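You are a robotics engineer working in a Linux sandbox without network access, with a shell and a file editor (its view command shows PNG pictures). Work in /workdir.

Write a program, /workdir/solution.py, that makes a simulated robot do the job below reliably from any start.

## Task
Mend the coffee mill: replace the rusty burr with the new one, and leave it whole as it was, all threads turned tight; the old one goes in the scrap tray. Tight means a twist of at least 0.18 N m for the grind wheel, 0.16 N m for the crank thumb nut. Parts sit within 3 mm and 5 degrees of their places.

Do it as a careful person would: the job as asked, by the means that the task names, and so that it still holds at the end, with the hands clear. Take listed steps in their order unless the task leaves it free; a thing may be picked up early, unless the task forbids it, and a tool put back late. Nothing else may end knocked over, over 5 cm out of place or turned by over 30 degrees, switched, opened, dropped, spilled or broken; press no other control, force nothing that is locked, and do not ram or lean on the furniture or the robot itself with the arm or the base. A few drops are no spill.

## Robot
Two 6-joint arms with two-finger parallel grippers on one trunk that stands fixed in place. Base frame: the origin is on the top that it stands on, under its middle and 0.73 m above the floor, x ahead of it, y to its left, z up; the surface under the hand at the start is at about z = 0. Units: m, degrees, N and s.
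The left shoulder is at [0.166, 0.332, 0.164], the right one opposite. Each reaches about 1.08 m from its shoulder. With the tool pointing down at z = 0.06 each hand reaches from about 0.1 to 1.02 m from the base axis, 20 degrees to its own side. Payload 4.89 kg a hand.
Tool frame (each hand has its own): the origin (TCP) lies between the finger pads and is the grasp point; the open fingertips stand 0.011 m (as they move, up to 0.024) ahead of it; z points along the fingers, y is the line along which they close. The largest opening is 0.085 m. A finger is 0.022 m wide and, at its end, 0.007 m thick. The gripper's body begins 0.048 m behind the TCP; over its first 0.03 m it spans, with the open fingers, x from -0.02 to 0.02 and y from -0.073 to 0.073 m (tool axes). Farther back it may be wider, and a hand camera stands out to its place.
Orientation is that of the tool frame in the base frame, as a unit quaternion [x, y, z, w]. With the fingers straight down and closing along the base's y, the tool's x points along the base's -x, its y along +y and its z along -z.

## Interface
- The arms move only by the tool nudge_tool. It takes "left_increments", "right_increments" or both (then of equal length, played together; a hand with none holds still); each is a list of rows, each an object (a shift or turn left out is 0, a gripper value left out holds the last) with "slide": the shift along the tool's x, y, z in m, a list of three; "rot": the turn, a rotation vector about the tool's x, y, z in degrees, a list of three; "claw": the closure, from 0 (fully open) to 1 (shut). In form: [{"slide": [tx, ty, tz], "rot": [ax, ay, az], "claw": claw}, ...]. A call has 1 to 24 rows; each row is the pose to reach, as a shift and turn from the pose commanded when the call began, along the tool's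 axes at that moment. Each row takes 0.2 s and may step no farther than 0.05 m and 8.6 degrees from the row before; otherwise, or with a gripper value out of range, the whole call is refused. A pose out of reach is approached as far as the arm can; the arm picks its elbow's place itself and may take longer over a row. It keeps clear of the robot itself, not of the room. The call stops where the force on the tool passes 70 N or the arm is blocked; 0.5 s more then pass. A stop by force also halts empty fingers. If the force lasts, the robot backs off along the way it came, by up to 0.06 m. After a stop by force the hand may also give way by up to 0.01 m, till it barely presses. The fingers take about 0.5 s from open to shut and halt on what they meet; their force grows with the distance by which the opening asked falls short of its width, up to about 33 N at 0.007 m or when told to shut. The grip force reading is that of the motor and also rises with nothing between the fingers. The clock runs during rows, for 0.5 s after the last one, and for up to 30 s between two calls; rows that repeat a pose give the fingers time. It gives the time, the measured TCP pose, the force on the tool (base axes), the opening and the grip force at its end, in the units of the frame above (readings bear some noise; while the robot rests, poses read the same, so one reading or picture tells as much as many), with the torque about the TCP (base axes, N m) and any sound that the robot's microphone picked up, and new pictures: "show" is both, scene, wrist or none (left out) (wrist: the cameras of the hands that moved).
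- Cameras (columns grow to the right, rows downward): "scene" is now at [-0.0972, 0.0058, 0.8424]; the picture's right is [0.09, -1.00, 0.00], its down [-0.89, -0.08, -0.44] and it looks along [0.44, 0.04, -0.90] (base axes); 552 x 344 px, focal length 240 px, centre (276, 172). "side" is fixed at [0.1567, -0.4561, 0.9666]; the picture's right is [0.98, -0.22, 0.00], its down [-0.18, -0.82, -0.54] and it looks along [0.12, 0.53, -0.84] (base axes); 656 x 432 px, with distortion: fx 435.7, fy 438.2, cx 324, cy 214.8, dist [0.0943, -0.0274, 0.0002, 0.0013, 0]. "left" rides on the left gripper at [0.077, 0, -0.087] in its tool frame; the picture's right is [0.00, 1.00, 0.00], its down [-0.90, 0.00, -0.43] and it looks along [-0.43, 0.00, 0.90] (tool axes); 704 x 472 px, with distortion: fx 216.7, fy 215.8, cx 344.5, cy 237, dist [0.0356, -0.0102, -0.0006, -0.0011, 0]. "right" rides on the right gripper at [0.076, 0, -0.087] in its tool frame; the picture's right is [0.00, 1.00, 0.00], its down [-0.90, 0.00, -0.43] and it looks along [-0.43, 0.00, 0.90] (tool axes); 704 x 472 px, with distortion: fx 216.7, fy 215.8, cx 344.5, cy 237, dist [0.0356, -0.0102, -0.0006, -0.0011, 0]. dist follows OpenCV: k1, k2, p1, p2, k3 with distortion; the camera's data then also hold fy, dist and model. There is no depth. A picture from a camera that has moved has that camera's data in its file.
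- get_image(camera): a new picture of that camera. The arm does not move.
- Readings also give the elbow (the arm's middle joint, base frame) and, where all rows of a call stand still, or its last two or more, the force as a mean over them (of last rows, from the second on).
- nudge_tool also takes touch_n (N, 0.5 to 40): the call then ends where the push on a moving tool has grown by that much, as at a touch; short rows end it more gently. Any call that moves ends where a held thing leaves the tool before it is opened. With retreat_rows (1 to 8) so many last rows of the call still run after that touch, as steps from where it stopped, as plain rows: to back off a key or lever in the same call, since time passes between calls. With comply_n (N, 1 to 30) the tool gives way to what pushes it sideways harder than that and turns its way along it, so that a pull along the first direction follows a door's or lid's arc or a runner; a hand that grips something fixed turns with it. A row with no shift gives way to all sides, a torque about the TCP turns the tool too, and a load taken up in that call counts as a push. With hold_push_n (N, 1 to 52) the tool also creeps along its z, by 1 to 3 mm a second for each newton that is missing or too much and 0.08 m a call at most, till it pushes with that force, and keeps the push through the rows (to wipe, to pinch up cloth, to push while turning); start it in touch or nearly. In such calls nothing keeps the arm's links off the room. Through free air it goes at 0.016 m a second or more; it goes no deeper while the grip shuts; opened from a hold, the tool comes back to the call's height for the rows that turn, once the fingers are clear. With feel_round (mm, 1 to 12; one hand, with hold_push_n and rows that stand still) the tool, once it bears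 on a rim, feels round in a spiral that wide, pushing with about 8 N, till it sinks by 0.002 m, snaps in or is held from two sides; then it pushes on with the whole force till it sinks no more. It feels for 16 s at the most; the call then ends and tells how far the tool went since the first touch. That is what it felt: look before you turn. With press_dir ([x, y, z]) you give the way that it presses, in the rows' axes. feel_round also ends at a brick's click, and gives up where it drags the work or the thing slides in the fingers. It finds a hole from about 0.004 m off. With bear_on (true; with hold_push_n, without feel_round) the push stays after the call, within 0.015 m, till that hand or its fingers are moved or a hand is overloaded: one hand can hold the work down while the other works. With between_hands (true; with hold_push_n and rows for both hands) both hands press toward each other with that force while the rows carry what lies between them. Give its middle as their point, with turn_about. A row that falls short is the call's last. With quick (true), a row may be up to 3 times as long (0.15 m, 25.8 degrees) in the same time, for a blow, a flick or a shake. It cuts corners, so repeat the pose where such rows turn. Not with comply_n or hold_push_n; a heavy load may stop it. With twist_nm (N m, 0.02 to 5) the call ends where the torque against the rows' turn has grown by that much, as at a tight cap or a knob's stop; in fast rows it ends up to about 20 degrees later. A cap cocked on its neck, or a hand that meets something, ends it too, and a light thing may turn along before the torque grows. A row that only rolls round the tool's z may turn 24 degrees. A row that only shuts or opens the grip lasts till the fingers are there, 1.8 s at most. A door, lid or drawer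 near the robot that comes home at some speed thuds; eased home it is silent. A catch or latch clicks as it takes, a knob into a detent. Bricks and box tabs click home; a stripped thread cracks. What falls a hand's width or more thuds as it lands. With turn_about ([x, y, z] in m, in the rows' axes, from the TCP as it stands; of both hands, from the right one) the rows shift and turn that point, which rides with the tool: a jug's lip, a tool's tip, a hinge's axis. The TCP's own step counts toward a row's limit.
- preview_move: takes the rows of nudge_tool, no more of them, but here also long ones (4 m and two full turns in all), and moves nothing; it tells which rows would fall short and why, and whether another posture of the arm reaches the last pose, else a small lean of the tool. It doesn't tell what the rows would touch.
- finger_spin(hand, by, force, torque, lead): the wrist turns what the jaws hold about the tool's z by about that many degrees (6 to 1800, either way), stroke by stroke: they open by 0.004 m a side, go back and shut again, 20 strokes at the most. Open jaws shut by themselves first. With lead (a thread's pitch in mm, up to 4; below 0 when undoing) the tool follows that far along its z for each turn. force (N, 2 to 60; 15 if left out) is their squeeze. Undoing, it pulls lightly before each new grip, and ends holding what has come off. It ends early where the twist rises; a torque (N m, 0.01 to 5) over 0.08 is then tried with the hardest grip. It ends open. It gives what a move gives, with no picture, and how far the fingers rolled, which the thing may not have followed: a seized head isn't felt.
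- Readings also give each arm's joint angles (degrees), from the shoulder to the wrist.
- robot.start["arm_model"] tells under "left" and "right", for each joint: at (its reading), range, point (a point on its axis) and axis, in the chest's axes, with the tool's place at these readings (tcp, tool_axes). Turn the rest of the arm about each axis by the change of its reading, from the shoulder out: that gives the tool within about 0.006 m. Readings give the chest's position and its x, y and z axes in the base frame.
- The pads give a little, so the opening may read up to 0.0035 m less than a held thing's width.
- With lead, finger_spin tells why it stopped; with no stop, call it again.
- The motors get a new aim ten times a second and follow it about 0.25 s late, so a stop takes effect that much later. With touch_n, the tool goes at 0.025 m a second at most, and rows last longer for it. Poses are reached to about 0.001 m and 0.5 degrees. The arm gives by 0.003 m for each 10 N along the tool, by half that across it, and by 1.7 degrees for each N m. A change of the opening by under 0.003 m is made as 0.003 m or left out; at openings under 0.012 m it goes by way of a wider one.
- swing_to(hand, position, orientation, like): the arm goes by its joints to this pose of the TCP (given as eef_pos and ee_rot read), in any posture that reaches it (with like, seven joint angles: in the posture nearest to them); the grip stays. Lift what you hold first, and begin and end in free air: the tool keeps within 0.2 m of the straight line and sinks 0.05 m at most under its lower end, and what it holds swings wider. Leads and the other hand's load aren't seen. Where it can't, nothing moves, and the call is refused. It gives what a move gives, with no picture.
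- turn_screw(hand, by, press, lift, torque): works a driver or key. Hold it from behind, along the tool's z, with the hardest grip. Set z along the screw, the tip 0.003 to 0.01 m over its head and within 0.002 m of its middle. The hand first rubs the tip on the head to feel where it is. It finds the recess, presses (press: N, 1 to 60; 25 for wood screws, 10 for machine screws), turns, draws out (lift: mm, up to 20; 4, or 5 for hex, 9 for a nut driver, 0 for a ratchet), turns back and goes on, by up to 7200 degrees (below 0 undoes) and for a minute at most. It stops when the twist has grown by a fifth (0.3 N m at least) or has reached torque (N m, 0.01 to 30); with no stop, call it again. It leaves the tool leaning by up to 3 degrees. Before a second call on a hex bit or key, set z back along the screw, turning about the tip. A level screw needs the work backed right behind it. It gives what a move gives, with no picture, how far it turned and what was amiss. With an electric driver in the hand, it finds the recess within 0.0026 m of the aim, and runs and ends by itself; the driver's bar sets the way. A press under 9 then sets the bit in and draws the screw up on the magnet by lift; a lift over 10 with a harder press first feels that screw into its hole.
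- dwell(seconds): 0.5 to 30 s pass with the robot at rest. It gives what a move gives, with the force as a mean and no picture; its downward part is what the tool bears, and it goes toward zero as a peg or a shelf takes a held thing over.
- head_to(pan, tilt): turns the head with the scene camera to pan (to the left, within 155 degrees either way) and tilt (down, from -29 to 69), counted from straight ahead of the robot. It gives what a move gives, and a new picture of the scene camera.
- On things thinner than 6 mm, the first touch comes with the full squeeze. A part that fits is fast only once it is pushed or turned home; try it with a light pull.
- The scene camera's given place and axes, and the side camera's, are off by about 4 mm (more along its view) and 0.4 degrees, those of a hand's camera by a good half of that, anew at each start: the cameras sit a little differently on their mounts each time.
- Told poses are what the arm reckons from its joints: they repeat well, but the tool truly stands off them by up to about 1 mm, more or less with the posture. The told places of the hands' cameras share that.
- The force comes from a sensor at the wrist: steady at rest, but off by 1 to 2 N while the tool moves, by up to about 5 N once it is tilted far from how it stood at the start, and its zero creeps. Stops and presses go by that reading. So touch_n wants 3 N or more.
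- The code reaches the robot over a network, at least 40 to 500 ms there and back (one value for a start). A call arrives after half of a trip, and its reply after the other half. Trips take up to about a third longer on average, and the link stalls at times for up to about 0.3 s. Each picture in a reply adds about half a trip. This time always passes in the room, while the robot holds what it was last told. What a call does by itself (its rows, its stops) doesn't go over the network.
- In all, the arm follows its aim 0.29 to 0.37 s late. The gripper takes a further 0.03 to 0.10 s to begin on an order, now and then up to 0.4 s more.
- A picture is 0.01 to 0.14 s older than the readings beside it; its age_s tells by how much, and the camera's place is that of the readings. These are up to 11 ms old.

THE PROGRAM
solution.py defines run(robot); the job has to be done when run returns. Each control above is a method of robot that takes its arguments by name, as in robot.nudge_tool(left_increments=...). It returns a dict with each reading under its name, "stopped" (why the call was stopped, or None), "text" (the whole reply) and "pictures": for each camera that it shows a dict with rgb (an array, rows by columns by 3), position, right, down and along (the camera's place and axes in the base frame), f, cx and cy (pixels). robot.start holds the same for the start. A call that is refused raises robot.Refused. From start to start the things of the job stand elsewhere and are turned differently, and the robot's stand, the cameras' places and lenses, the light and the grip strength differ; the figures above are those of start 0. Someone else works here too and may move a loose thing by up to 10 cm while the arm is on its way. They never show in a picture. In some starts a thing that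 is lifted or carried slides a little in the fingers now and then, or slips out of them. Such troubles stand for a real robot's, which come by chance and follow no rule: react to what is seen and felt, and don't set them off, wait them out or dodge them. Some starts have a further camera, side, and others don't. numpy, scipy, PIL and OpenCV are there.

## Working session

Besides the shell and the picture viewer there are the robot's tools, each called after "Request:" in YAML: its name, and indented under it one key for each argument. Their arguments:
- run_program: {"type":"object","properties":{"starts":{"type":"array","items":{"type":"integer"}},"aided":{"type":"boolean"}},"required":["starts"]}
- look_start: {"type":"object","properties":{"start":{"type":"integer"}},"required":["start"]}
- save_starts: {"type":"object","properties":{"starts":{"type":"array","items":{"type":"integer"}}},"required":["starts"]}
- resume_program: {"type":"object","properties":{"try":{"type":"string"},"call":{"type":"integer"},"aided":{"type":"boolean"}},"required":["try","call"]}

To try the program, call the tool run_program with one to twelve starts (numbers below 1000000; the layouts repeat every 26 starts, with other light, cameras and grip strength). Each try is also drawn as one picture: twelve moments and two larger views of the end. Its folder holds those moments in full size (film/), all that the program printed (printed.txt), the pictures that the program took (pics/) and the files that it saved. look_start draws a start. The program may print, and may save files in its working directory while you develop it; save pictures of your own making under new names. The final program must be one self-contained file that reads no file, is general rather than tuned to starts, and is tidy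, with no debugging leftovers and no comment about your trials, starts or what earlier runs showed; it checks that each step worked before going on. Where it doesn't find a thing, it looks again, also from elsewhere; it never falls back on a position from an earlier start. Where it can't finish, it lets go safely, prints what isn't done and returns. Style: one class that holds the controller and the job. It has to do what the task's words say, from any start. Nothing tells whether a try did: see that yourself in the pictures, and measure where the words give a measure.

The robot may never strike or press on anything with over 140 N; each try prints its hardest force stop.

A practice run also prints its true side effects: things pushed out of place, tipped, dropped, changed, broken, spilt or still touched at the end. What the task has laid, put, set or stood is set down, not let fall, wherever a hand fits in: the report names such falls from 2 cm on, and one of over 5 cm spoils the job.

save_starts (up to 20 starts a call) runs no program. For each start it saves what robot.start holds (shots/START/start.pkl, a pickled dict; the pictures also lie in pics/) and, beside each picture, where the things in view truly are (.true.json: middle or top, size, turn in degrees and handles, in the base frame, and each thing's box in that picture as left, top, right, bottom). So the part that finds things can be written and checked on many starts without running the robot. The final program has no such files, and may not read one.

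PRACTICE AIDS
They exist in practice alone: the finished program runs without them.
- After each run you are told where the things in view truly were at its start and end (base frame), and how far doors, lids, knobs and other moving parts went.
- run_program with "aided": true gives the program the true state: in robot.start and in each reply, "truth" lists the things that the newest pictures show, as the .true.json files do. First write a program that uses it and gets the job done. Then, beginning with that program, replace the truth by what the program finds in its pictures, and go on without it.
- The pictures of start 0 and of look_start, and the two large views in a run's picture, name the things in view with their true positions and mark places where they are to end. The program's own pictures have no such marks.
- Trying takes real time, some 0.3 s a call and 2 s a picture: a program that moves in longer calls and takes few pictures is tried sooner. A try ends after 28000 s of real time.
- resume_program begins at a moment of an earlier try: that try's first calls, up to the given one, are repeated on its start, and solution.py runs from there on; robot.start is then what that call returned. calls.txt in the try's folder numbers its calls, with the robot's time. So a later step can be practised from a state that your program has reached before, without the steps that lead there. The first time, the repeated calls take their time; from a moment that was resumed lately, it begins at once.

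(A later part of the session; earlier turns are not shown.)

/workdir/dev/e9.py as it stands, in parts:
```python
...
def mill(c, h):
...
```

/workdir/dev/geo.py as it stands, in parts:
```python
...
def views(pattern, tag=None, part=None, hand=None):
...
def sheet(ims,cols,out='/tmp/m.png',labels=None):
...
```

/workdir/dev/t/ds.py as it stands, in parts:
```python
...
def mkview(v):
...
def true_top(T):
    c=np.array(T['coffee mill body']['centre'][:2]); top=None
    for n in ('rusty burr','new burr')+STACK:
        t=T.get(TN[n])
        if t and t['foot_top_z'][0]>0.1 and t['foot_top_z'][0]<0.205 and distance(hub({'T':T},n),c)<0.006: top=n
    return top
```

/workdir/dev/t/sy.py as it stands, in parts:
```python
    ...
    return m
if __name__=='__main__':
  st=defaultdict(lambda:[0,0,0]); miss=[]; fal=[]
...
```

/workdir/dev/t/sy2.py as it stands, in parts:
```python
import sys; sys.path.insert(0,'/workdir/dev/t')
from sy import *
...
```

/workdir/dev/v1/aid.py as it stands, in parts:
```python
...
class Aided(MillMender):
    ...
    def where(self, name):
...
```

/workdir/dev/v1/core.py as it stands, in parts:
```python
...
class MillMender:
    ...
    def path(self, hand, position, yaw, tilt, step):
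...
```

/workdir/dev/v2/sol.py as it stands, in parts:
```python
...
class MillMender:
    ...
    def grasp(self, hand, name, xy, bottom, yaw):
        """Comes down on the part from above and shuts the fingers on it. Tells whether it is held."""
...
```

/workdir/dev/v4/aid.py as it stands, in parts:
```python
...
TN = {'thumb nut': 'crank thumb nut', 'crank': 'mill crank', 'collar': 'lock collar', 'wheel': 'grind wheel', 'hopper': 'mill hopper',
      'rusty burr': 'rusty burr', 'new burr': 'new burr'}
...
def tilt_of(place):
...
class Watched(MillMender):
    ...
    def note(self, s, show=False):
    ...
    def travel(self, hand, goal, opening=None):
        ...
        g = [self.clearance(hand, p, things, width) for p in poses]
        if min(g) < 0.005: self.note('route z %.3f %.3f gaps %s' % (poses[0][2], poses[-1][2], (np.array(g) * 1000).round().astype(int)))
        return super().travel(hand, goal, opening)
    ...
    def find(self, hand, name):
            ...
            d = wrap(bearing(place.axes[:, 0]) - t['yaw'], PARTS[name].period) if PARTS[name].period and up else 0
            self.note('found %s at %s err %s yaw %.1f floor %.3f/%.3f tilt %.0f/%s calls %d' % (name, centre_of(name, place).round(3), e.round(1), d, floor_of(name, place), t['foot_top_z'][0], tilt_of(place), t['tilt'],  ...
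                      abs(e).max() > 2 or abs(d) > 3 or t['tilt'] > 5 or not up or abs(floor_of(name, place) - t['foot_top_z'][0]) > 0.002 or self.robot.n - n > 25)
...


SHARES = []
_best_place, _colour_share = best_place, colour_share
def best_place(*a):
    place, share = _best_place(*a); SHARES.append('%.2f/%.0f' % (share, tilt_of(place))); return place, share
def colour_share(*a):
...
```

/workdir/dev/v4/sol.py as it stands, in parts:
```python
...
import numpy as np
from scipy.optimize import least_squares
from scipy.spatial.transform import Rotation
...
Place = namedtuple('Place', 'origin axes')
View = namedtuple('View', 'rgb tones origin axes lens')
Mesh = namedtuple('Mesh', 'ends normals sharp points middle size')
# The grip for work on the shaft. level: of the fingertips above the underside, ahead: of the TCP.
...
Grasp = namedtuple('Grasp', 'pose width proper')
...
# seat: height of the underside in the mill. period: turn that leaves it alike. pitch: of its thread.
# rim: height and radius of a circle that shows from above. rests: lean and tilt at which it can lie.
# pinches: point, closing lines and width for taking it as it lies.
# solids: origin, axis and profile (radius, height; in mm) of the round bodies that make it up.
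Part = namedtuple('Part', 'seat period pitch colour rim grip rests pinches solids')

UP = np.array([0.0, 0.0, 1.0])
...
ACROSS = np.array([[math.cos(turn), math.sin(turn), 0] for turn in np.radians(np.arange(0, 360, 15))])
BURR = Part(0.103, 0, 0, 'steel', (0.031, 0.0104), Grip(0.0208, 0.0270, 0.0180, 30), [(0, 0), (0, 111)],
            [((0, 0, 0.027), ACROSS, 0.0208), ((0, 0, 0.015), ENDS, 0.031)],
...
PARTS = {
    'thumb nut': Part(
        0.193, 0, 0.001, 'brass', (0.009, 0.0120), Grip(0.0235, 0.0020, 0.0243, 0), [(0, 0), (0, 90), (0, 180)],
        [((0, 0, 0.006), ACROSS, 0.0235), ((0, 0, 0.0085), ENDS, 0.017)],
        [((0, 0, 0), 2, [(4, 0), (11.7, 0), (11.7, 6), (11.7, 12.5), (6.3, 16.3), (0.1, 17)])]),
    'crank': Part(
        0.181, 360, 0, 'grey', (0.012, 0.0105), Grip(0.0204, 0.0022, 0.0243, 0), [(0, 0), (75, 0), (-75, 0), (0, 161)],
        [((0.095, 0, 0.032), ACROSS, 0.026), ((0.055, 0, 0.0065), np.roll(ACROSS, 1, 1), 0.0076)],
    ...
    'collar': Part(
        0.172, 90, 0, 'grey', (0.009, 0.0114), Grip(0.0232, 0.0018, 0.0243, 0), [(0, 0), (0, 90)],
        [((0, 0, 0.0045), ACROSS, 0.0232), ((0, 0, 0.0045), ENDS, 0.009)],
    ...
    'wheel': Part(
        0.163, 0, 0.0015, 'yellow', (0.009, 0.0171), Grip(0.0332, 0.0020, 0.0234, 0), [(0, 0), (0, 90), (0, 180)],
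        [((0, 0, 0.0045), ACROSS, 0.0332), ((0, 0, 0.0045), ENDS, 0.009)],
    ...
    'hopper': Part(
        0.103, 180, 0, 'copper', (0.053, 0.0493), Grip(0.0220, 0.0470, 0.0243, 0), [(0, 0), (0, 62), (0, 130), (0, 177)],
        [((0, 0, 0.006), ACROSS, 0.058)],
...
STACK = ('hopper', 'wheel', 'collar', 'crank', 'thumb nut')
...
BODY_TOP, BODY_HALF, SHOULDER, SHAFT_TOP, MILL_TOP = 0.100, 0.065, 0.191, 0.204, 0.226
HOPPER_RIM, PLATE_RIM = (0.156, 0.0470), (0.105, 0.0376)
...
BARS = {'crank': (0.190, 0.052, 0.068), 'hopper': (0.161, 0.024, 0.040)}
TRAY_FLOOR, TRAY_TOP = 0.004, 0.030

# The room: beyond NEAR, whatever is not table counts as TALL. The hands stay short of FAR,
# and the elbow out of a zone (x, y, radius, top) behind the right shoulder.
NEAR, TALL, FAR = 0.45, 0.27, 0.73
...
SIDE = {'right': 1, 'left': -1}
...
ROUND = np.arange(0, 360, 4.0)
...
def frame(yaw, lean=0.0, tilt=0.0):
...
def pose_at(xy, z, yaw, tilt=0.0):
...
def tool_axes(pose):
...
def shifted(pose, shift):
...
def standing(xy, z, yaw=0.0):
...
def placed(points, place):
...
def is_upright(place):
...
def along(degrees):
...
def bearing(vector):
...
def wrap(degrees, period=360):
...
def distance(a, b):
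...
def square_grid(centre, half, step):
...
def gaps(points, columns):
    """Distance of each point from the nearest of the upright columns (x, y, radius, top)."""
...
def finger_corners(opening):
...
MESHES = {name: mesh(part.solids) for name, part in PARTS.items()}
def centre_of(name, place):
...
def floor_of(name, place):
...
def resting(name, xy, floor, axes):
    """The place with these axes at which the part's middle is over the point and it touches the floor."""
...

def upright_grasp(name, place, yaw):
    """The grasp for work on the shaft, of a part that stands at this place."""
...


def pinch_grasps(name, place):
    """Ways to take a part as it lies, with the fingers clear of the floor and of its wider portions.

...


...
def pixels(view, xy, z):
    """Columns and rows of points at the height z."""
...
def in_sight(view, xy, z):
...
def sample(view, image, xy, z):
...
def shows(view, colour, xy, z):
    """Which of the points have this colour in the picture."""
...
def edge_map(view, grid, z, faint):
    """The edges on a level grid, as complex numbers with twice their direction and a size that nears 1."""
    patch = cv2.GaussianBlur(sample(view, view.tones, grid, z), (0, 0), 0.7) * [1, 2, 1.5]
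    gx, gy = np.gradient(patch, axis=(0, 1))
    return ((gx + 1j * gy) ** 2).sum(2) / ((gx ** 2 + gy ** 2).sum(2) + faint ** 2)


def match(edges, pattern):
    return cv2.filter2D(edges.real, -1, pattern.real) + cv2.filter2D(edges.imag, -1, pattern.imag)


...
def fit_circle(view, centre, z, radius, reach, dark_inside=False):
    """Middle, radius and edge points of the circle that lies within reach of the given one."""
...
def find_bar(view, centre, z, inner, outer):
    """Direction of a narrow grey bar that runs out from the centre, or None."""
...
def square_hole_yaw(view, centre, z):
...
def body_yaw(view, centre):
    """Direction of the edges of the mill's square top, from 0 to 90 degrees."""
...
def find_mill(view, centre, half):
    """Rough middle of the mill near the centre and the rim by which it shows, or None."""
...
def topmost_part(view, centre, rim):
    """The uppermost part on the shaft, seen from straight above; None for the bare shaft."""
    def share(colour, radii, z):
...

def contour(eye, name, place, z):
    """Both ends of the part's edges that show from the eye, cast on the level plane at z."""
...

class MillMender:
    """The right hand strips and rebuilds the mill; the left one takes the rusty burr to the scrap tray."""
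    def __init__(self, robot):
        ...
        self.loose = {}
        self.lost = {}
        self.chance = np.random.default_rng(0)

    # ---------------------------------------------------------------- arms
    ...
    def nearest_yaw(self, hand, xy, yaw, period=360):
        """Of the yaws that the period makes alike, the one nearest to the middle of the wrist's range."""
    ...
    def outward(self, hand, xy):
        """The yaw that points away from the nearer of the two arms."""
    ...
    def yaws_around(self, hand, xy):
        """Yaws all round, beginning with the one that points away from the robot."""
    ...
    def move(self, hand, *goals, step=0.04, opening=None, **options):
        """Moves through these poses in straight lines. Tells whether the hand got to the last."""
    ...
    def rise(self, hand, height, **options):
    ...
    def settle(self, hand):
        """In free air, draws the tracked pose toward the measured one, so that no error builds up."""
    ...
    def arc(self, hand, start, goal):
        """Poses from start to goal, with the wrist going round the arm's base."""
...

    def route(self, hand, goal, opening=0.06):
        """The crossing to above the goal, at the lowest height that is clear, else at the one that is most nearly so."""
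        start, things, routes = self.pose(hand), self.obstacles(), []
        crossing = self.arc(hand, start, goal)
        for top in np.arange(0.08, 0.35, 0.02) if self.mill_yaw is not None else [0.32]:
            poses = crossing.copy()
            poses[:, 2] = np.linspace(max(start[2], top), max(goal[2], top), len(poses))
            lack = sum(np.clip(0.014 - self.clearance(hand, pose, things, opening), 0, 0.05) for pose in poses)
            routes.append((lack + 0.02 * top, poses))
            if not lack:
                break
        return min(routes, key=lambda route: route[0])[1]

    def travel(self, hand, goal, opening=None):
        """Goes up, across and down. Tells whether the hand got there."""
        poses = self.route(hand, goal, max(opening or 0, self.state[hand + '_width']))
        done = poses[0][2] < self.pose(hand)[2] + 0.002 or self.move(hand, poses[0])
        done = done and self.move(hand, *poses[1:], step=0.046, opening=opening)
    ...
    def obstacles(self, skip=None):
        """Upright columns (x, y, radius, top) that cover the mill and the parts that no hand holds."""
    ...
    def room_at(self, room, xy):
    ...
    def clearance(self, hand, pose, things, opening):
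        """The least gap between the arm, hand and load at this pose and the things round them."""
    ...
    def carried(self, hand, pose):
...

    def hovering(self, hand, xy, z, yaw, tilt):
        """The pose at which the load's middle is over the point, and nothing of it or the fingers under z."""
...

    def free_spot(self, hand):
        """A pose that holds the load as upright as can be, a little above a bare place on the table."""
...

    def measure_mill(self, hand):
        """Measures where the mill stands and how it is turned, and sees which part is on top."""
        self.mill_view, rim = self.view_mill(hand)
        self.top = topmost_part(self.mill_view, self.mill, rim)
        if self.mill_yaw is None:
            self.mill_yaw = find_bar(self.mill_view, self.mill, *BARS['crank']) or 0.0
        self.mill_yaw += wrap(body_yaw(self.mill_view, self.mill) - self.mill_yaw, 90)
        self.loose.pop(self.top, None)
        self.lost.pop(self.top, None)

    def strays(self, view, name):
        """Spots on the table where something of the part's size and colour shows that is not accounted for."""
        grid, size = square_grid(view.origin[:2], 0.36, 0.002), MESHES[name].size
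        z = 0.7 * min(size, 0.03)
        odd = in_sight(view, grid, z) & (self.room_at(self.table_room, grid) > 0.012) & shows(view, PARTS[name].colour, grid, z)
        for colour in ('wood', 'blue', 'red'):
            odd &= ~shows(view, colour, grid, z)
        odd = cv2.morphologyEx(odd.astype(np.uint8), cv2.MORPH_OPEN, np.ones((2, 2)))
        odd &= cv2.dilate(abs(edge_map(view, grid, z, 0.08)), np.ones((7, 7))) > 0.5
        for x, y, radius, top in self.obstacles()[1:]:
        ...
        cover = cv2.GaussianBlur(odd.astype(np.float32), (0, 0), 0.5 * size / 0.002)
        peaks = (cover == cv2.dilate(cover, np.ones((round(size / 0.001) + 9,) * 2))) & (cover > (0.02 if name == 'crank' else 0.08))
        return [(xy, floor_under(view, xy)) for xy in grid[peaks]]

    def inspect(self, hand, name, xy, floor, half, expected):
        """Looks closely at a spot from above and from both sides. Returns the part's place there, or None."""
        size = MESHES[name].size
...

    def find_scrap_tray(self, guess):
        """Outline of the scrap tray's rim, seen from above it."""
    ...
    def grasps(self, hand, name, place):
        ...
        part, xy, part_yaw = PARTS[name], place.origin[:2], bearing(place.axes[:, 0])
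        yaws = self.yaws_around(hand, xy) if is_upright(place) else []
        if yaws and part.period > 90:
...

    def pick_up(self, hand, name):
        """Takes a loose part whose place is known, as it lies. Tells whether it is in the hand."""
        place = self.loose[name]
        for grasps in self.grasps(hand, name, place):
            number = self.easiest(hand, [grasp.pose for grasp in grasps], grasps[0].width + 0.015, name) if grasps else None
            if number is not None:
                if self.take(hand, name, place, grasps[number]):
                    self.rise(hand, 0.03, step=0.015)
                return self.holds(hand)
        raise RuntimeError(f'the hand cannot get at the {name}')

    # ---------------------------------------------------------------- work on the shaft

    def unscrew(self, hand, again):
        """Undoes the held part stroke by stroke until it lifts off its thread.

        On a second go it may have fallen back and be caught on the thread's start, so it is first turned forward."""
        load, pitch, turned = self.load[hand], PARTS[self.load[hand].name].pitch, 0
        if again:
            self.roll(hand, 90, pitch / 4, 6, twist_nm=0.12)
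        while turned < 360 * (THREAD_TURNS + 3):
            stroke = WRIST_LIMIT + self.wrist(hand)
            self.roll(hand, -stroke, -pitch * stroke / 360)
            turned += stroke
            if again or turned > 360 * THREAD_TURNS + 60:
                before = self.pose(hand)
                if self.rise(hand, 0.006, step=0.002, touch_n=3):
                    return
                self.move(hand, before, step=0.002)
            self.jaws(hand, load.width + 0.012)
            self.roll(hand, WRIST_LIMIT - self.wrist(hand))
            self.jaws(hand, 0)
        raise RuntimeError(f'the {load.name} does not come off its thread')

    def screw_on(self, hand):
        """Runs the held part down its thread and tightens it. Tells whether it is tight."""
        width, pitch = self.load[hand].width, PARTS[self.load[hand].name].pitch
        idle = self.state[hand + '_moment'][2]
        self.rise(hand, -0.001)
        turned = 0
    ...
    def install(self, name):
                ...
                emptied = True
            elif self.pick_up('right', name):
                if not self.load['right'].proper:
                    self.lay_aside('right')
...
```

View /tmp/a.png

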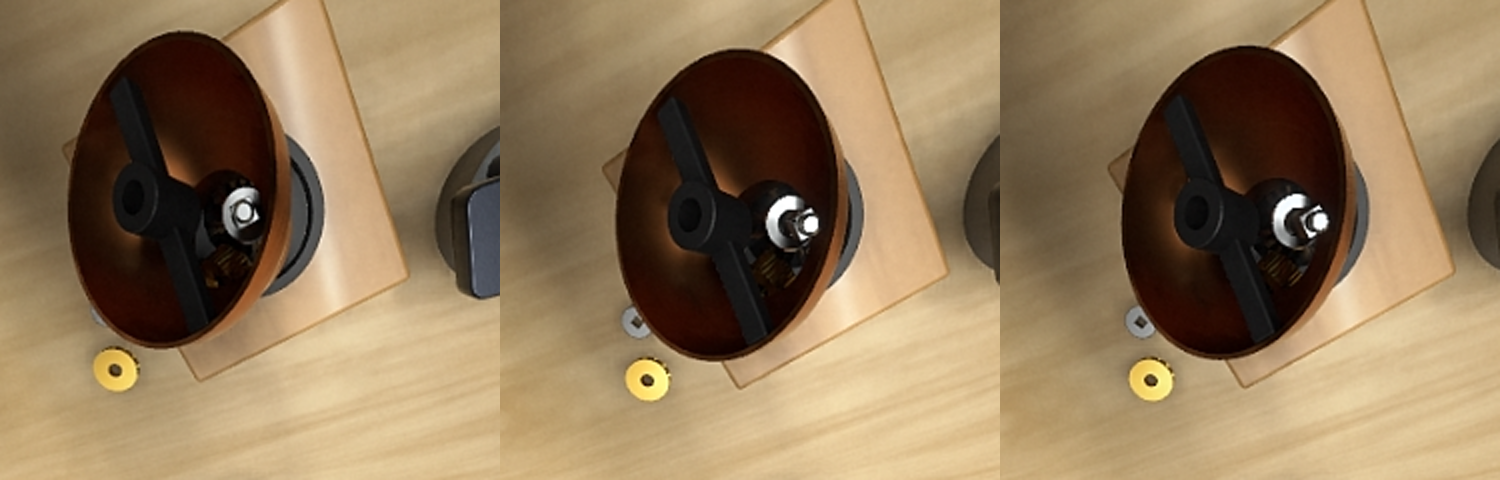

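```bash
cd /workdir; python - <<'E'
p='/workdir/dev/v4/sol.py'; s=open(p).read()
def rep(a,b,n=1):
    global s
    assert s.count(a)>=1,a
    if n: assert s.count(a)==n,(s.count(a),a)
    s=s.replace(a,b)
def between(a,b,new):
    global s
    i=s.index(a); j=s.index(b,i); s=s[:i]+new+s[j:]
rep("from scipy.optimize import least_squares","from scipy.optimize import least_squares, minimize")
rep("Mesh = namedtuple(","# The edges that an eye sees, on a level grid with this corner, step and height.\nSight = namedtuple('Sight', 'eye edges corner step z')\nMesh = namedtuple(")
between("def upright_grasp(","def pinch_grasps(",'''def axial_grasp(name, place, yaw):
    """The grasp for work on the shaft, of a part that stands or leans at this place."""
    grip = PARTS[name].grip
    axes = place.axes @ frame(yaw - bearing(place.axes[:, 0]), 0, grip.tilt)
    angles = Rotation.from_matrix(axes).as_euler('ZXY', degrees=True)
    angles[0] = yaw + wrap(angles[0] - yaw)
    return Grasp(np.r_[placed(grip.level * UP, place) + grip.ahead * axes[:, 2], angles], grip.width, is_upright(place))


''')
rep("upright_grasp","axial_grasp",0)
between("def contour(","class MillMender",'''def contour(sight, name, place):
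    """The part's edges that the eye sees: their cells on the sight's grid, and their weights to match its edges."""
    shape = MESHES[name]
    facing = (shape.normals * ((sight.eye - place.origin) @ place.axes - shape.ends.mean(0))).sum(-1) > 0
    rays = placed(shape.ends[:, np.where(shape.sharp, facing.any(0), facing[0] != facing[1])], place) - sight.eye
    ends = sight.eye[:2] + rays[..., :2] * (sight.z - sight.eye[2]) / rays[..., 2:]
    ways = (ends[1] - ends[0]) @ [1, 1j] / (2 * math.pi * shape.size) + 1e-9
    return (ends.mean(0) - sight.corner) / sight.step, -ways ** 2 / abs(ways)


def agreement(sights, name, place):
    """How much of the part's contours is seen, and how long they are, both in rounds of the part."""
    seen = length = 0
    for sight in sights:
        cells, weights = contour(sight, name, place)
        edges = cv2.remap(sight.edges, cells[None, :, ::-1].astype(np.float32), None, cv2.INTER_LINEAR)[0]
        seen, length = seen + edges[:, 0] @ weights.real + edges[:, 1] @ weights.imag, length + abs(weights).sum()
    return seen / len(sights), length / len(sights)


def merit(seen, length):
    return seen - 0.42 * length


def resting_fits(sights, name, rests, floor, allowed):
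    """For each way to lie on the floor, the merit and the place of the best fit with its middle in an allowed cell."""
    size, (_, _, corner, step, _) = MESHES[name].size, sights[0]
    reach, middle = math.ceil(1.7 * size / step), len(allowed) // 2
    for lean, tilt in rests:
        for yaw in np.arange(0, 360, 130 * step / size) if name == 'crank' or 0 < tilt < 170 else [0]:
            place = resting(name, corner + middle * step, floor, frame(yaw, lean, tilt))
            score = 0
            for sight in sights:
                cells, weights = contour(sight, name, place)
                pattern = np.zeros((2 * reach + 1,) * 2, np.complex64)
                np.add.at(pattern, tuple(np.clip(np.rint(cells).astype(int) - middle, -reach, reach).T + reach), weights)
                score = score + merit(allowed * match(sight.edges, pattern), abs(weights).sum()) / len(sights)
            yield score.max(), resting(name, corner + step * np.argwhere(score == score.max())[0], floor, place.axes)


def free_fit(sights, name, place):
    """The place near this one that fits best if the part may lean and lie at any height."""
    shape = MESHES[name]

    def moved(x):
        axes = Rotation.from_rotvec(x[3:]).as_matrix() @ place.axes
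        return Place(placed(shape.middle, place) + x[:3] - axes @ shape.middle, axes)

    x, scales = np.zeros(6), np.diag([0.001, 0.001, 0.003, *[0.0012 / shape.size] * 3])
    for blur in (2.5, 1.2, 0.3):
        soft = [sight._replace(edges=cv2.GaussianBlur(sight.edges, (0, 0), blur)) for sight in sights]
        x = minimize(lambda x: -np.divide(*agreement(soft, name, moved(x))), x, method='Nelder-Mead',
                     options={'initial_simplex': np.r_[[x], x + (0.5 + blur) * scales], 'maxfev': 250}).x
    return moved(x)


def best_place(views, name, centre, half, floor, others, expected):
    """The place near the centre whose contours fit the views best, with what is seen of them and their length.

    The part's middle keeps out of the other things' columns; an axis like the expected one wins a tie."""
    size = MESHES[name].size
    step, z = min(max(size / 20, half / 100), 0.0015), floor + 0.7 * min(size, 0.03)
    grid = square_grid(centre, step * math.ceil((half + 1.7 * size) / step), step)
    sights = [Sight(view.origin, edge_map(view, grid, z, 0.06) * in_sight(view, grid, z)[..., None], grid[0, 0], step, z)
              for view in views]
    allowed = distance(grid, centre) <= half
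    for x, y, radius, _ in others[distance(others[:, :2], centre) < half + others[:, 2]]:
        allowed &= distance(grid, (x, y)) > radius
    rests = PARTS[name].rests + [(0, 35)] * (floor > TRAY_TOP)
    score, place = max(resting_fits(sights, name, rests, floor, allowed),
                       key=lambda fit: fit[0] + 0.01 * fit[1].axes[:, 2] @ expected)
    if not is_upright(place) or place.axes[:, 2] @ expected < 0.9 or score < 0.2:
        free = free_fit(sights, name, place)
        apart = free.axes[:, 2] @ place.axes[:, 2] < 0.985 or abs(floor_of(name, free) - floor) > 0.003
        if floor > TRAY_TOP + 0.08 or (apart and merit(*agreement(sights, name, free)) > score + 0.12):
            place = free
    return place, agreement(sights, name, place)


def colour_share(view, name, place):
    """How much of the part's inner area shows its colour."""
    shape = MESHES[name]
    points = shape.points[shape.points[:, 2] < 0.0105] if name == 'crank' else 0.8 * shape.points + 0.2 * shape.middle
    points = placed(points, place)
    return shows(view, PARTS[name].colour, points[None, :, :2], points[None, :, 2]).mean()


def refined(view, name, place):
    """The exact place of a part that is seen closely from about its axis."""
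    view = view._replace(origin=(view.origin - place.origin) @ place.axes, axes=place.axes.T @ view.axes)
    (height, radius), xy, yaw = PARTS[name].rim, np.zeros(2), 0.0
    middle, found, points = fit_circle(view, xy, height, radius, 0.002)
    if abs(found - radius) < 0.0005 + 0.03 * radius and len(points) > 0.5 * len(ROUND):
        xy = middle
    if name == 'collar':
        yaw = square_hole_yaw(view, xy, height)
    if name == 'crank':
        yaw = find_bar(view, xy, 0.009, 0.030, 0.055) or yaw
    if name == 'hopper':
        xy = fit_circle(view, xy, 0.060, 0.011, 0.0015)[0]
        yaw = find_bar(view, xy, 0.058, 0.024, 0.044) or yaw
    return Place(placed(np.r_[xy, 0], place), place.axes @ frame(yaw))


''')
rep('''    """The edges on a level grid, as complex numbers with twice their direction and a size that nears 1."""''','''    """The edges on a level grid, as vectors with twice their direction and a size that nears 1."""''')
rep('''    return ((gx + 1j * gy) ** 2).sum(2) / ((gx ** 2 + gy ** 2).sum(2) + faint ** 2)''','''    edges = ((gx + 1j * gy) ** 2).sum(2) / ((gx ** 2 + gy ** 2).sum(2) + faint ** 2)
    return np.dstack([edges.real, edges.imag]).astype(np.float32)''')
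rep("cv2.filter2D(edges.real, -1, pattern.real) + cv2.filter2D(edges.imag, -1, pattern.imag)","cv2.filter2D(edges[..., 0], -1, pattern.real) + cv2.filter2D(edges[..., 1], -1, pattern.imag)")
rep("cv2.dilate(abs(edge_map(view, grid, z, 0.08)), np.ones((7, 7)))","cv2.dilate(distance(edge_map(view, grid, z, 0.08), 0), np.ones((7, 7)))")
open(p,'w').write(s)
E
cat > dev/t/fi.py <<'E'
import sys,time; sys.path.insert(0,'/workdir/dev/t')
from ds import *
import sol
def groups(pat):
    g=[]; T={}
    for v in views(pat):
        T.update(v['T']); 
        if v['tag']=='inspect' and (not g or (g[0]['part']==v['part'] and len(g)<3 and v['n']-g[-1]['n']<=6 and abs(np.subtract(v['rot'],g[0]['rot'])).max()<0.02 and distance(v['pos'][:2],g[0]['pos'][:2])<0.11)): g.append(v); v['T']=dict(T); continue
        if g: yield g
        g=[v] if v['tag']=='inspect' else []; v['T']=dict(T)
    if g: yield g
def tilt(p): return math.degrees(math.acos(np.clip(p.axes[2,2],-1,1)))
def draw(w,name,p):
    im=np.clip(w.rgb,0,255).astype(np.uint8); c0=placed(MESHES[name].middle,p); c,r=pixels(w,c0[None,:2],c0[2]); h=int(max(25,1.4*217*MESHES[name].size/(w.origin[2]-c0[2]))); k=220/(2*h)
    M=np.array([[k,0,110-k*c[0]],[0,k,110-k*r[0]]]); im=cv2.warpAffine(im,M,(220,220),flags=cv2.INTER_CUBIC)
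    S=Sight(w.origin,None,np.zeros(2),1.0,c0[2]); cells,_=contour(S,name,p); c,r=pixels(w,cells,c0[2])
    for a,b in zip(c,r): cv2.circle(im,(int(k*a+M[0,2]),int(k*b+M[1,2])),1,(0,255,255),-1)
    return im
if __name__=='__main__':
  ims=[];lab=[]
  for pat in sys.argv[2:]:
    for g in groups(pat):
        name=g[0]['part']; t=g[0]['T'].get(TN[name]); ws=[mkview(v) for v in g]; xy=ws[0].origin[:2]
        if not t or len(g)<2 or distance(xy,t['centre'][:2])>0.07: continue
        high=t['centre'][2]>0.09
        if sys.argv[1]=='odd' and not high and (t['tilt']<3 or name=='hopper' and t['tilt']<70): continue
        if sys.argv[1]=='high' and not high: continue
        t0=time.time(); none=np.zeros((0,4)); b=g[0]['T']['coffee mill body']['centre']
        if high: fits=[best_place(ws,name,xy,0.08,f,np.array([[*b[:2],0.015*(name!='hopper'),1]]),np.zeros(3)) for f in (0.102,0.12,0.14,0.158,0.175)]
        else: fits=[best_place(ws,name,np.array(t['centre'][:2])+0.004,0.035,0.004*(0.003<t['foot_top_z'][0]<0.005),none,np.zeros(3))]
        p,(seen,length)=max(fits,key=lambda f:merit(*f[1]))
        c=placed(MESHES[name].middle,p); col=np.median([colour_share(w,name,p) for w in ws])
        print(g[0]['run'][-8:],g[0]['n'],name,'err',((c-t['centre'])*1000).round(1),'tilt %.0f/%s'%(tilt(p),t['tilt']),'share %.2f col %.2f'%(seen/length,col),'%.1fs'%(time.time()-t0),['%.2f'%merit(*f[1]) for f in fits] if high else '')
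        ims.append(draw(ws[0],name,p)); lab.append(g[0]['n'])
  sheet(ims[:24],6,'/tmp/a.png',lab)
E
time python dev/t/fi.py odd '031_*' '028_start134'
```

```text
start132 197 rusty burr err [-0.4  1.5  0.1] tilt 109/111 share 0.66 col 1.00 0.6s 
start132 222 rusty burr err [-0.5  1.1  1.7] tilt 109/111 share 0.67 col 1.00 0.6s 
start132 405 crank err [-0.5  1.   2.8] tilt 75/75 share 0.73 col 0.53 6.3s 
start132 414 crank err [-0.5  1.   2.8] tilt 75/75 share 0.73 col 0.50 6.3s 
start132 495 thumb nut err [-8.5 28.2 20.4] tilt 74/158 share 0.52 col 0.00 14.0s ['-0.31', '-0.06', '0.16', '0.11', '-0.21']
start135 159 collar err [-0.8  1.4 -1.3] tilt 4/0 share 0.81 col 0.88 14.2s ['-0.04', '0.31', '0.31', '0.73', '0.13']
start135 168 collar err [-0.9  1.2 -1.4] tilt 2/0 share 0.86 col 0.82 13.7s ['-0.12', '0.04', '0.90', '0.79', '-0.16']
start135 525 hopper err [-1.3  2.  -4.2] tilt 177/180 share 0.65 col 0.58 1.7s 
start135 639 hopper err [ 1.  -2.   0.5] tilt 177/180 share 0.73 col 0.60 1.7s 
start137 103 collar err [ 1.3  0.8 -0.3] tilt 18/152 share 0.66 col 0.94 0.8s 
start137 208 rusty burr err [-1.3  0.9  0.3] tilt 111/111 share 0.70 col 1.00 0.6s 
start137 231 rusty burr err [-1.5  0.5  0.3] tilt 110/111 share 0.68 col 1.00 0.6s 
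start137 301 hopper err [ 2.5 -2.   0.5] tilt 177/177 share 0.60 col 0.56 2.6s 
start137 310 hopper err [ 2.5 -2.   0.5] tilt 177/177 share 0.69 col 0.59 2.6s 
start141 430 crank err [ 1.  -0.5  2.8] tilt 75/75 share 0.78 col 0.55 6.7s 
start141 443 crank err [ 1.  -0.5  2.8] tilt 75/75 share 0.75 col 0.48 6.8s 
start141 539 thumb nut err [-4.5 32.7 22.9] tilt 74/46 share 0.50 col 0.00 13.9s ['-0.49', '0.15', '0.14', '0.12', '-0.09']
start141 917 thumb nut err [-30.5  22.5 -14.8] tilt 85/30 share 0.51 col 0.00 14.1s ['0.03', '0.14', '0.14', '-0.23', '-0.13']
start141 926 thumb nut err [ 0.5  0.7 -6.9] tilt 167/30 share 0.72 col 0.85 13.9s ['0.57', '0.04', '-0.13', '-0.21', '-0.23']
start141 944 thumb nut err [-1.   0.2 -1.8] tilt 13/30 share 0.70 col 0.94 14.2s ['0.60', '0.05', '-0.05', '-0.16', '-0.50']
start141 962 thumb nut err [-0.3  0.3 -1.4] tilt 16/30 share 0.71 col 0.93 14.0s ['0.62', '0.05', '-0.09', '-0.19', '-0.17']
start141 985 thumb nut err [ 0.5 -0.7  0.7] tilt 90/90 share 0.77 col 0.82 0.8s 
start141 1151 thumb nut err [ 0.5 -0.7  0.7] tilt 90/90 share 0.79 col 0.88 0.8s 
start134 414 crank err [-0.5  1.   2.8] tilt 75/75 share 0.67 col 0.53 6.5s 
start134 423 crank err [ 1.  -0.5  2.8] tilt 75/75 share 0.69 col 0.51 6.4s 
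start134 446 crank err [ 1.  -0.5  2.8] tilt 75/75 share 0.73 col 0.58 6.3s 
start134 455 crank err [-0.5 -0.5  2.8] tilt 75/75 share 0.73 col 0.54 6.5s 
real	3m7.523s
user	3m4.718s
sys	0m0.844s
```

View /tmp/a.png

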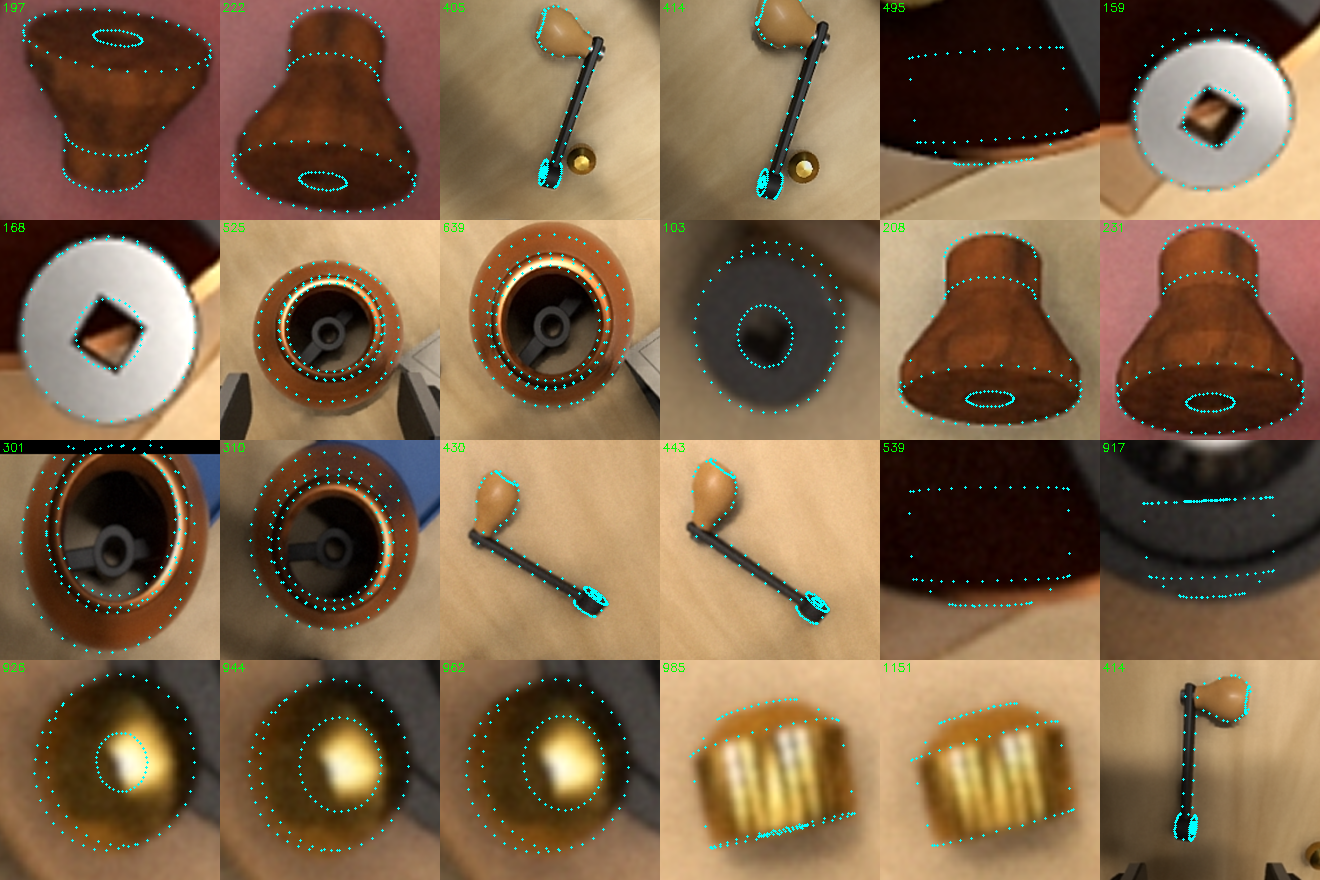

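```bash
cd /workdir; cat > dev/ed.py <<'E'
class Ed:
    def __init__(self,p): self.p=p; self.s=open(p).read()
    def rep(self,a,b,n=1):
        assert self.s.count(a)>=1,a
        if n: assert self.s.count(a)==n,(self.s.count(a),a)
        self.s=self.s.replace(a,b)
    def between(self,a,b,new):
        assert self.s.count(a)==1,(self.s.count(a),a)
        i=self.s.index(a); j=self.s.index(b,i); self.s=self.s[:i]+new+self.s[j:]
    def save(self): open(self.p,'w').write(self.s)
E
python - <<'E'
import sys; sys.path.insert(0,'/workdir/dev')
from ed import Ed
e=Ed('/workdir/dev/v4/sol.py')
e.rep('''    allowed = distance(grid, centre) <= half
    for x, y, radius, _ in others''','''    tint = np.max([shows(view, PARTS[name].colour, grid, z) for view in views], 0).astype(np.float32)
    allowed = (distance(grid, centre) <= half) & (cv2.GaussianBlur(tint, (0, 0), 0.5 * size / step) > 2 * PARTS[name].fill)
    for x, y, radius, _ in others''')
e.rep("(cover > (0.02 if name == 'crank' else 0.08))","(cover > PARTS[name].fill)")
e.rep("# rim: height and radius","# fill: how much of its surroundings must show its colour.\n# rim: height and radius")
e.rep("Part = namedtuple('Part', 'seat period pitch colour rim grip rests pinches solids')","Part = namedtuple('Part', 'seat period pitch colour fill rim grip rests pinches solids')")
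for c in ("0, 0, 'steel', ","0.001, 'brass', ","90, 0, 'grey', ","0.0015, 'yellow', ","180, 0, 'copper', "): e.rep(c,c+"0.08, ")
e.rep("360, 0, 'grey', ","360, 0, 'grey', 0.02, ")
e.rep("TRAY_FLOOR, TRAY_TOP = 0.004, 0.030\n","TRAY_FLOOR, TRAY_TOP = 0.004, 0.030\n# Heights at which a fallen part is looked for on the mill.\nPERCHES = (0.102, 0.120, 0.140, 0.158, 0.175)\n")
e.rep("        self.lost = {}\n","        self.lost = {}\n        self.misses = []\n")
e.between("    def route(self","    def travel(self",'''    def route(self, hand, goal, opening=0.06):
        """Poses that cross to above the goal, each as low as is clear, or else where it is most nearly so."""
        poses, things = self.arc(hand, self.pose(hand), goal), self.obstacles()
        if self.load[hand]:
            poses[1:-1, 2] = 0
        for pose in poses:
            low = max(pose[2], TRAY_TOP + 0.015 - self.underside(hand, pose)) if self.mill_yaw is not None else 0.32
            best = -math.inf, low
            for pose[2] in np.arange(low, max(low, 0.34) + 0.001, 0.02):
                best = max(best, (round(self.clearance(hand, pose, things, opening), 3), pose[2]))
                if best[0] >= 0.014:
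                    break
            pose[2] = best[1]
        poses[:, 2] = maximum_filter1d(poses[:, 2], 3)
        return poses

''')
e.rep("from scipy.optimize import","from scipy.ndimage import maximum_filter1d\nfrom scipy.optimize import")
e.between("    def hovering(self","    def free_spot(self",'''    def underside(self, hand, pose):
        """The height of the lowest point of the fingers and the load, counted from the TCP."""
        load = self.load[hand]
        fingers = (finger_corners(load.width if load else 0) @ tool_axes(pose)[2]).min()
        return min(fingers, floor_of(load.name, self.carried(hand, pose)) - pose[2]) if load else fingers

    def hovering(self, hand, xy, z, yaw, tilt):
        """The pose at which the load's middle is over the point, and nothing of it or the fingers under z."""
        pose = pose_at((0, 0), 0, yaw, tilt)
        return shifted(pose, np.r_[xy - centre_of(self.load[hand].name, self.carried(hand, pose)), z - self.underside(hand, pose)])

''')
e.between("    def measure_mill(self","    def strays(self",'''    def measure_mill(self, hand):
        """Measures where the mill stands and how it is turned, and sees which part is on top."""
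        if any(PARTS[name].seat < HOPPER_RIM[0] for name in self.lost):
            self.mill_view = self.look_from(hand, self.view_pose(self.mill, 0.26, self.outward(hand, self.mill)))
            if not find_mill(self.mill_view, self.mill, 0.011):
                self.top = None  # A fallen burr or hopper lies askew on it.
                return
        self.mill_view, rim = self.view_mill(hand)
        self.top = topmost_part(self.mill_view, self.mill, rim)
        if self.mill_yaw is None:
            self.mill_yaw = find_bar(self.mill_view, self.mill, *BARS['crank']) or 0.0
        self.mill_yaw += wrap(body_yaw(self.mill_view, self.mill) - self.mill_yaw, 90)
        self.loose.pop(self.top, None)
        self.lost.pop(self.top, None)

''')
e.between("    def inspect(self","    def find_scrap_tray(self",'''    def inspect(self, hand, name, xy, floors, half, expected=np.zeros(3)):
        """Looks closely at a spot from above and from both sides. Returns the part's place there, or None.

        The more often the fingers have missed there, the better it must match."""
        size = MESHES[name].size
        for _ in range(3):
            views = [self.look_down(hand, xy, floors[-1] + 0.088 + 0.5 * size)]
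            if views[0] is None:
                return None
            above = self.pose(hand)
            for side in (1, -1):
                views.append(self.look_from_any(hand, [
                    shifted(above, np.r_[side * aside * along(above[3] + 90), extra])
                    for extra, aside in ((0, 0.07), (0.05, 0.08), (0, 0.04), (0.1, 0.09), (0.16, 0.1))]))
            views = [view for view in views if view is not None]
            others = self.obstacles() if floors[0] < TRAY_TOP else np.array([[*self.mill, 0.015 * (name != 'hopper'), 1]])
            place, (seen, length) = max((best_place(views, name, xy, half, floor, others, expected) for floor in floors),
                                        key=lambda fit: merit(*fit[1]))
            centre, colour = centre_of(name, place), np.median([colour_share(view, name, place) for view in views])
            if seen / length < 0.36 or colour < 0.2:
                return None
            if distance(centre, xy) < 0.018:
                misses = sum(other == name and distance(spot, centre) < 0.03 for other, spot in self.misses)
                if seen / length + 0.5 * colour < 0.76 + 0.06 * misses:
                    return None
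                return refined(views[0], name, place) if place.axes[2, 2] > 0.7 else place
            xy, half = centre, 0.02
            floors = floors if floors[0] < TRAY_TOP else [floor_of(name, place)]
        return None

    def find(self, hand, name):
        """The place of a loose part: looks where it was left, around there, on the mill and all over the table.

        None if it is not seen, or lies in the hopper."""
        place = self.loose.pop(name, None)
        last = centre_of(name, place) if place else self.lost.pop(name, self.base[hand] + (0.2, 0.1 * SIDE[hand]))
        place = place and self.inspect(hand, name, last, [floor_of(name, place)], 0.035, place.axes[:, 2])
        around = [*(self.mill + 0.15 * along(np.arange(0, 360, 90))),
                  *(SIDE[hand] * np.array([SIDE[hand] * x, y]) for x in (0.2, 0.45) for y in (-0.45, -0.2, 0.05, 0.25))]
        tried = []
        for number, spot in enumerate([last] + sorted(around, key=lambda spot: distance(spot, last))):
            view = None if place or len(tried) > 24 else self.look_down(hand, spot, 0.26)
            for xy, floor in sorted(self.strays(view, name), key=lambda stray: distance(stray[0], last))[:4] if view else []:
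                if not place and all(distance(xy, other) > 0.02 for other in tried):
                    tried.append(xy)
                    place = self.inspect(hand, name, xy, [floor], 0.02 + MESHES[name].size)
            if not place and number == 0:
                place = self.inspect(hand, name, self.mill, PERCHES, 0.08)
        if place and self.top in STACK and distance(centre_of(name, place), self.mill) < 0.04 and floor_of(name, place) < 0.14:
            place, last = None, self.mill
        if place:
            self.loose[name] = place
        else:
            self.lost[name] = last
        return place

''')
e.rep("    for x, y, radius, _ in others[distance(others[:, :2], centre) < half + others[:, 2]]:\n        allowed &= distance(grid, (x, y)) > radius","    for x, y, radius, top in others[distance(others[:, :2], centre) < half + others[:, 2]]:\n        allowed &= (distance(grid, (x, y)) >= radius) | (top < floor + 0.008)")
e.rep("yaws = self.yaws_around(hand, xy) if is_upright(place) else []","yaws = self.yaws_around(hand, xy) if place.axes[2, 2] > 0.7 else []")
e.rep("        if name == 'crank':\n            yaws = [yaw for","        if name == 'crank' and is_upright(place):\n            yaws = [yaw for")
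e.between("    def pick_up(self","    # ---------------------------------------------------------------- work on the shaft",'''    def pick_up(self, hand, name):
        """Takes a loose part whose place is known, as it lies. Tells whether it is in the hand."""
        place = self.loose[name]
        floor = floor_of(name, place)
        for grasps in self.grasps(hand, name, place):
            number = self.easiest(hand, [grasp.pose for grasp in grasps], grasps[0].width + 0.015, name) if grasps else None
            if number is not None:
                if self.take(hand, name, place, grasps[number]):
                    self.rise(hand, 0.03 if floor < TRAY_TOP else SHAFT_TOP + 0.012 - floor, step=0.015)
                    return self.holds(hand)
                break
        self.misses.append((name, centre_of(name, place)))
        return False

    def tip_up(self, hand, name):
        """Pushes a part that lies aslant at its highest point, so that it rocks back on its base.

        Tells whether there was room for that."""
        place = self.loose[name]
        points = placed(MESHES[name].ends[0], place)
        peak, way = points[points[:, 2].argmax()], along(bearing(place.axes[:, 2]))
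        stood = standing(place.origin[:2] - 0.015 * way, 0.0)
        if (gaps(placed(MESHES[name].points, stood), self.obstacles(name)).min() < 0.005
                or self.room_at(self.bare_room, stood.origin[:2]) < 0.035):
            return False
        starts = [pose_at(peak[:2] + 0.03 * way, peak[2] + 0.014, self.nearest_yaw(hand, peak, bearing(way) + turn))
                  for turn in (0, 180)]
        starts = [start for start in starts
                  if self.clearance(hand, shifted(start, np.r_[-0.07 * way, 0]), self.obstacles(name), 0.02) > 0.005]
        number = self.easiest(hand, starts, 0.02, name)
        if number is None or not self.travel(hand, starts[number], 0.02):
            return False
        self.move(hand, shifted(starts[number], np.r_[-0.07 * way, 0]), step=0.004, touch_n=6)
        self.rise(hand, 0.03)
        self.settle(hand)
        self.loose[name] = stood
        return True

''')
e.rep('''            elif self.pick_up('right', name):
                if not self.load['right'].proper:''','''            elif name == 'hopper' and 0.3 < self.loose[name].axes[2, 2] < 0.6 and self.tip_up('right', name):
                continue
            elif self.pick_up('right', name):
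                if not self.load['right'].proper:''')
e.save()
a=Ed('/workdir/dev/v4/aid.py')
a.rep('''    def inspect(self, hand, name, xy, floor, half, expected):
        place = super().inspect(hand, name, xy, floor, half, expected)''','''    def tip_up(self, hand, name):
        ok = super().tip_up(hand, name); self.note('tip_up %s' % ok, True); return ok
    def inspect(self, hand, name, xy, floors, *a):
        place = super().inspect(hand, name, xy, floors, *a); floor = floors[0]''')
a.rep("place, share = _best_place(*a); SHARES.append('%.2f/%.0f' % (share, tilt_of(place))); return place, share","place, share = _best_place(*a); SHARES.append('%.2f/%.0f' % (share[0] / share[1], tilt_of(place))); return place, share")
a.rep("if min(g) < 0.005: self.note('route z %.3f %.3f gaps %s' % (poses[0][2], poses[-1][2], (np.array(g) * 1000).round().astype(int)))","if min(g) < 0.005 or self.load[hand]: self.note('route z %s gaps %s' % ((poses[:, 2] * 100).round().astype(int), (np.array(g) * 1000).round().astype(int)))")
a.save()
E
grep -n "def travel" -A10 dev/v4/sol.py; cat dev/mock.py | head -30; time python dev/t/fi.py high '031_start141' '031_start132' | cut -c1-150
```

```text
692:    def travel(self, hand, goal, opening=None):
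693-        """Goes up, across and down. Tells whether the hand got there."""
694-        poses = self.route(hand, goal, max(opening or 0, self.state[hand + '_width']))
695-        done = poses[0][2] < self.pose(hand)[2] + 0.002 or self.move(hand, poses[0])
696-        done = done and self.move(hand, *poses[1:], step=0.046, opening=opening)
697-        done = done and (poses[-1][2] < goal[2] + 0.0005 or self.move(hand, goal, step=0.022))
698-        self.settle(hand)
699-        return done
700-
701-    def rest_pose(self, hand, heading, reach, z):
702-        return pose_at(self.base[hand] + reach * along(heading) + WRIST_OFFSET * along(heading + SIDE[hand] * 90), z, heading)
"""Kinematic stand-in for smoke tests: python3 dev/mock.py file start"""
import sys, pickle, json, glob, math, runpy, os, copy
import numpy as np
from scipy.spatial.transform import Rotation as Rot
G = {'crank thumb nut': (.193, .017, .0235, .001), 'mill crank': (.181, .045, .0204, 0), 'lock collar': (.172, .009, .0232, 0), 'grind wheel': (.163, .009, .033, .0015),
     'mill hopper': (.103, .06, .022, 0), 'rusty burr': (.103, .031, .0208, 0), 'new burr': (.103, .031, .0208, 0)}
LEVEL = {'mill hopper': .047, 'rusty burr': .027, 'new burr': .027}
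class Refused(Exception): pass
class Mock:
    Refused = Refused
    def __init__(s, n):
        s.start = pickle.load(open(f'/workdir/shots/{n}/start.pkl', 'rb')); s.r = dict(s.start); s.T = {}
        for f in glob.glob(f'/workdir/shots/{n}/pics/*.true.json'):
            for t in json.load(open(f))['things']: s.T[t['name']] = t
        b = s.T['coffee mill body']; s.m = np.array(b['centre'][:2]); s.yaw = b['yaw']
        s.P = {k: [np.r_[s.m, g[0]], s.yaw] for k, g in G.items()}; s.P['new burr'] = [np.r_[s.T['new burr']['centre'][:2], .004], 0]
        s.th = {'crank thumb nut': 0, 'grind wheel': 0}
        s.pose = {h: (np.array(s.r[h + '_eef_pos']), Rot.from_quat(s.r[h + '_ee_rot']).as_matrix()) for h in ('left', 'right')}
        s.ty = {h: 0 for h in s.pose}; s.w = {h: .0853 for h in s.pose}; s.held = {h: None for h in s.pose}; s.t = 0; s.mz = 0; s.pics = 0
    def reply(s, stopped=None):
        r = s.r = dict(s.r); r['stopped'] = stopped; r['text'] = stopped or 'time:'; r['time'] = s.t
        for h, sd in (('left', -1), ('right', 1)):
            p, R = s.pose[h]; w = p - .242 * R[:, 2]; d = w[:2] - [.06, -.42 * sd]
            hd = math.degrees(math.atan2(d[1], d[0]) - sd * math.asin(min(.99, .133 / np.linalg.norm(d))))
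            j6 = sd * (hd - s.ty[h])
            if abs(j6) > 175: print('MOCK wrist out of range', h, j6, p)
            r[h + '_eef_pos'] = p.round(4).tolist(); r[h + '_ee_rot'] = Rot.from_matrix(R).as_quat().tolist(); r[h + '_width'] = s.w[h]
            r[h + '_joint angles'] = [sd * hd, 0, 0, 0, 0, 0, j6]; r[h + '_moment'] = [0, 0, s.mz]; r[h + '_force'] = [0, 0, 0]
        return r
    def preview_move(s, **k): return {'text': 'all rows are reached', 'stopped': None}
start141 539 thumb nut err [-16.  -39.4  28.9] tilt 94/46 share 0.48 col 0.00 15.3s ['-0.46', '-0.15', '0.12', '-0.11', '-0.09']
start141 917 thumb nut err [-32.   22.5 -12. ] tilt 85/30 share 0.52 col 0.00 14.8s ['0.03', '0.08', '0.14', '-0.23', '-0.13']
start141 926 thumb nut err [ 0.5  0.7 -6.9] tilt 167/30 share 0.72 col 0.85 15.3s ['0.57', '0.11', '-0.13', '-0.21', '-0.19']
start141 944 thumb nut err [-1.   0.2 -1.8] tilt 13/30 share 0.70 col 0.94 13.9s ['0.60', '0.11', '-0.05', '-0.16', '-0.24']
start141 962 thumb nut err [-0.3  0.3 -1.4] tilt 16/30 share 0.71 col 0.93 14.0s ['0.62', '0.12', '-0.09', '-0.19', '-0.25']
start132 495 thumb nut err [0.2 3.3 3.6] tilt 91/158 share 0.41 col 0.74 14.2s ['-0.32', '-0.06', '-0.02', '-0.11', '-0.07']
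real	1m31.746s
user	1m30.617s
sys	0m0.352s
```

```bash
cd /workdir; cat > /tmp/q.py <<'E'
import sys; sys.path.insert(0,'/workdir/dev/t')
from fi import *
g=[g for g in groups('031_start141') if g[0]['n']==917][0]; ws=[mkview(v) for v in g]; t=g[0]['T']['crank thumb nut']; print(t, g[0]['T']['coffee mill body']['centre'], [v['pos'] for v in g])
ims=[]
for w in ws:
    grid=square_grid(np.array(g[0]['T']['coffee mill body']['centre'][:2]),0.09,0.0005); im=np.clip(sample(w,w.rgb,grid,0.11),0,255).astype(np.uint8); m=shows(w,'brass',grid,0.11); ims.append(im); 
    ims.append(np.dstack([m*255]*3).astype(np.uint8))
sheet(ims[::2]+ims[1::2],3,'/tmp/a.png')
E
python /tmp/q.py
```

```text
{'name': 'crank thumb nut', 'centre': [0.233, -0.085, 0.116], 'size': [0.024, 0.023, 0.017], 'yaw': -21.0, 'tilt': 30, 'foot_top_z': [0.101, 0.131]} [0.191, -0.09, 0.102] [[0.2213, -0.0176, 0.1962], [0.156, 0.0086, 0.1963], [0.2857, -0.0438, 0.1962]]
```

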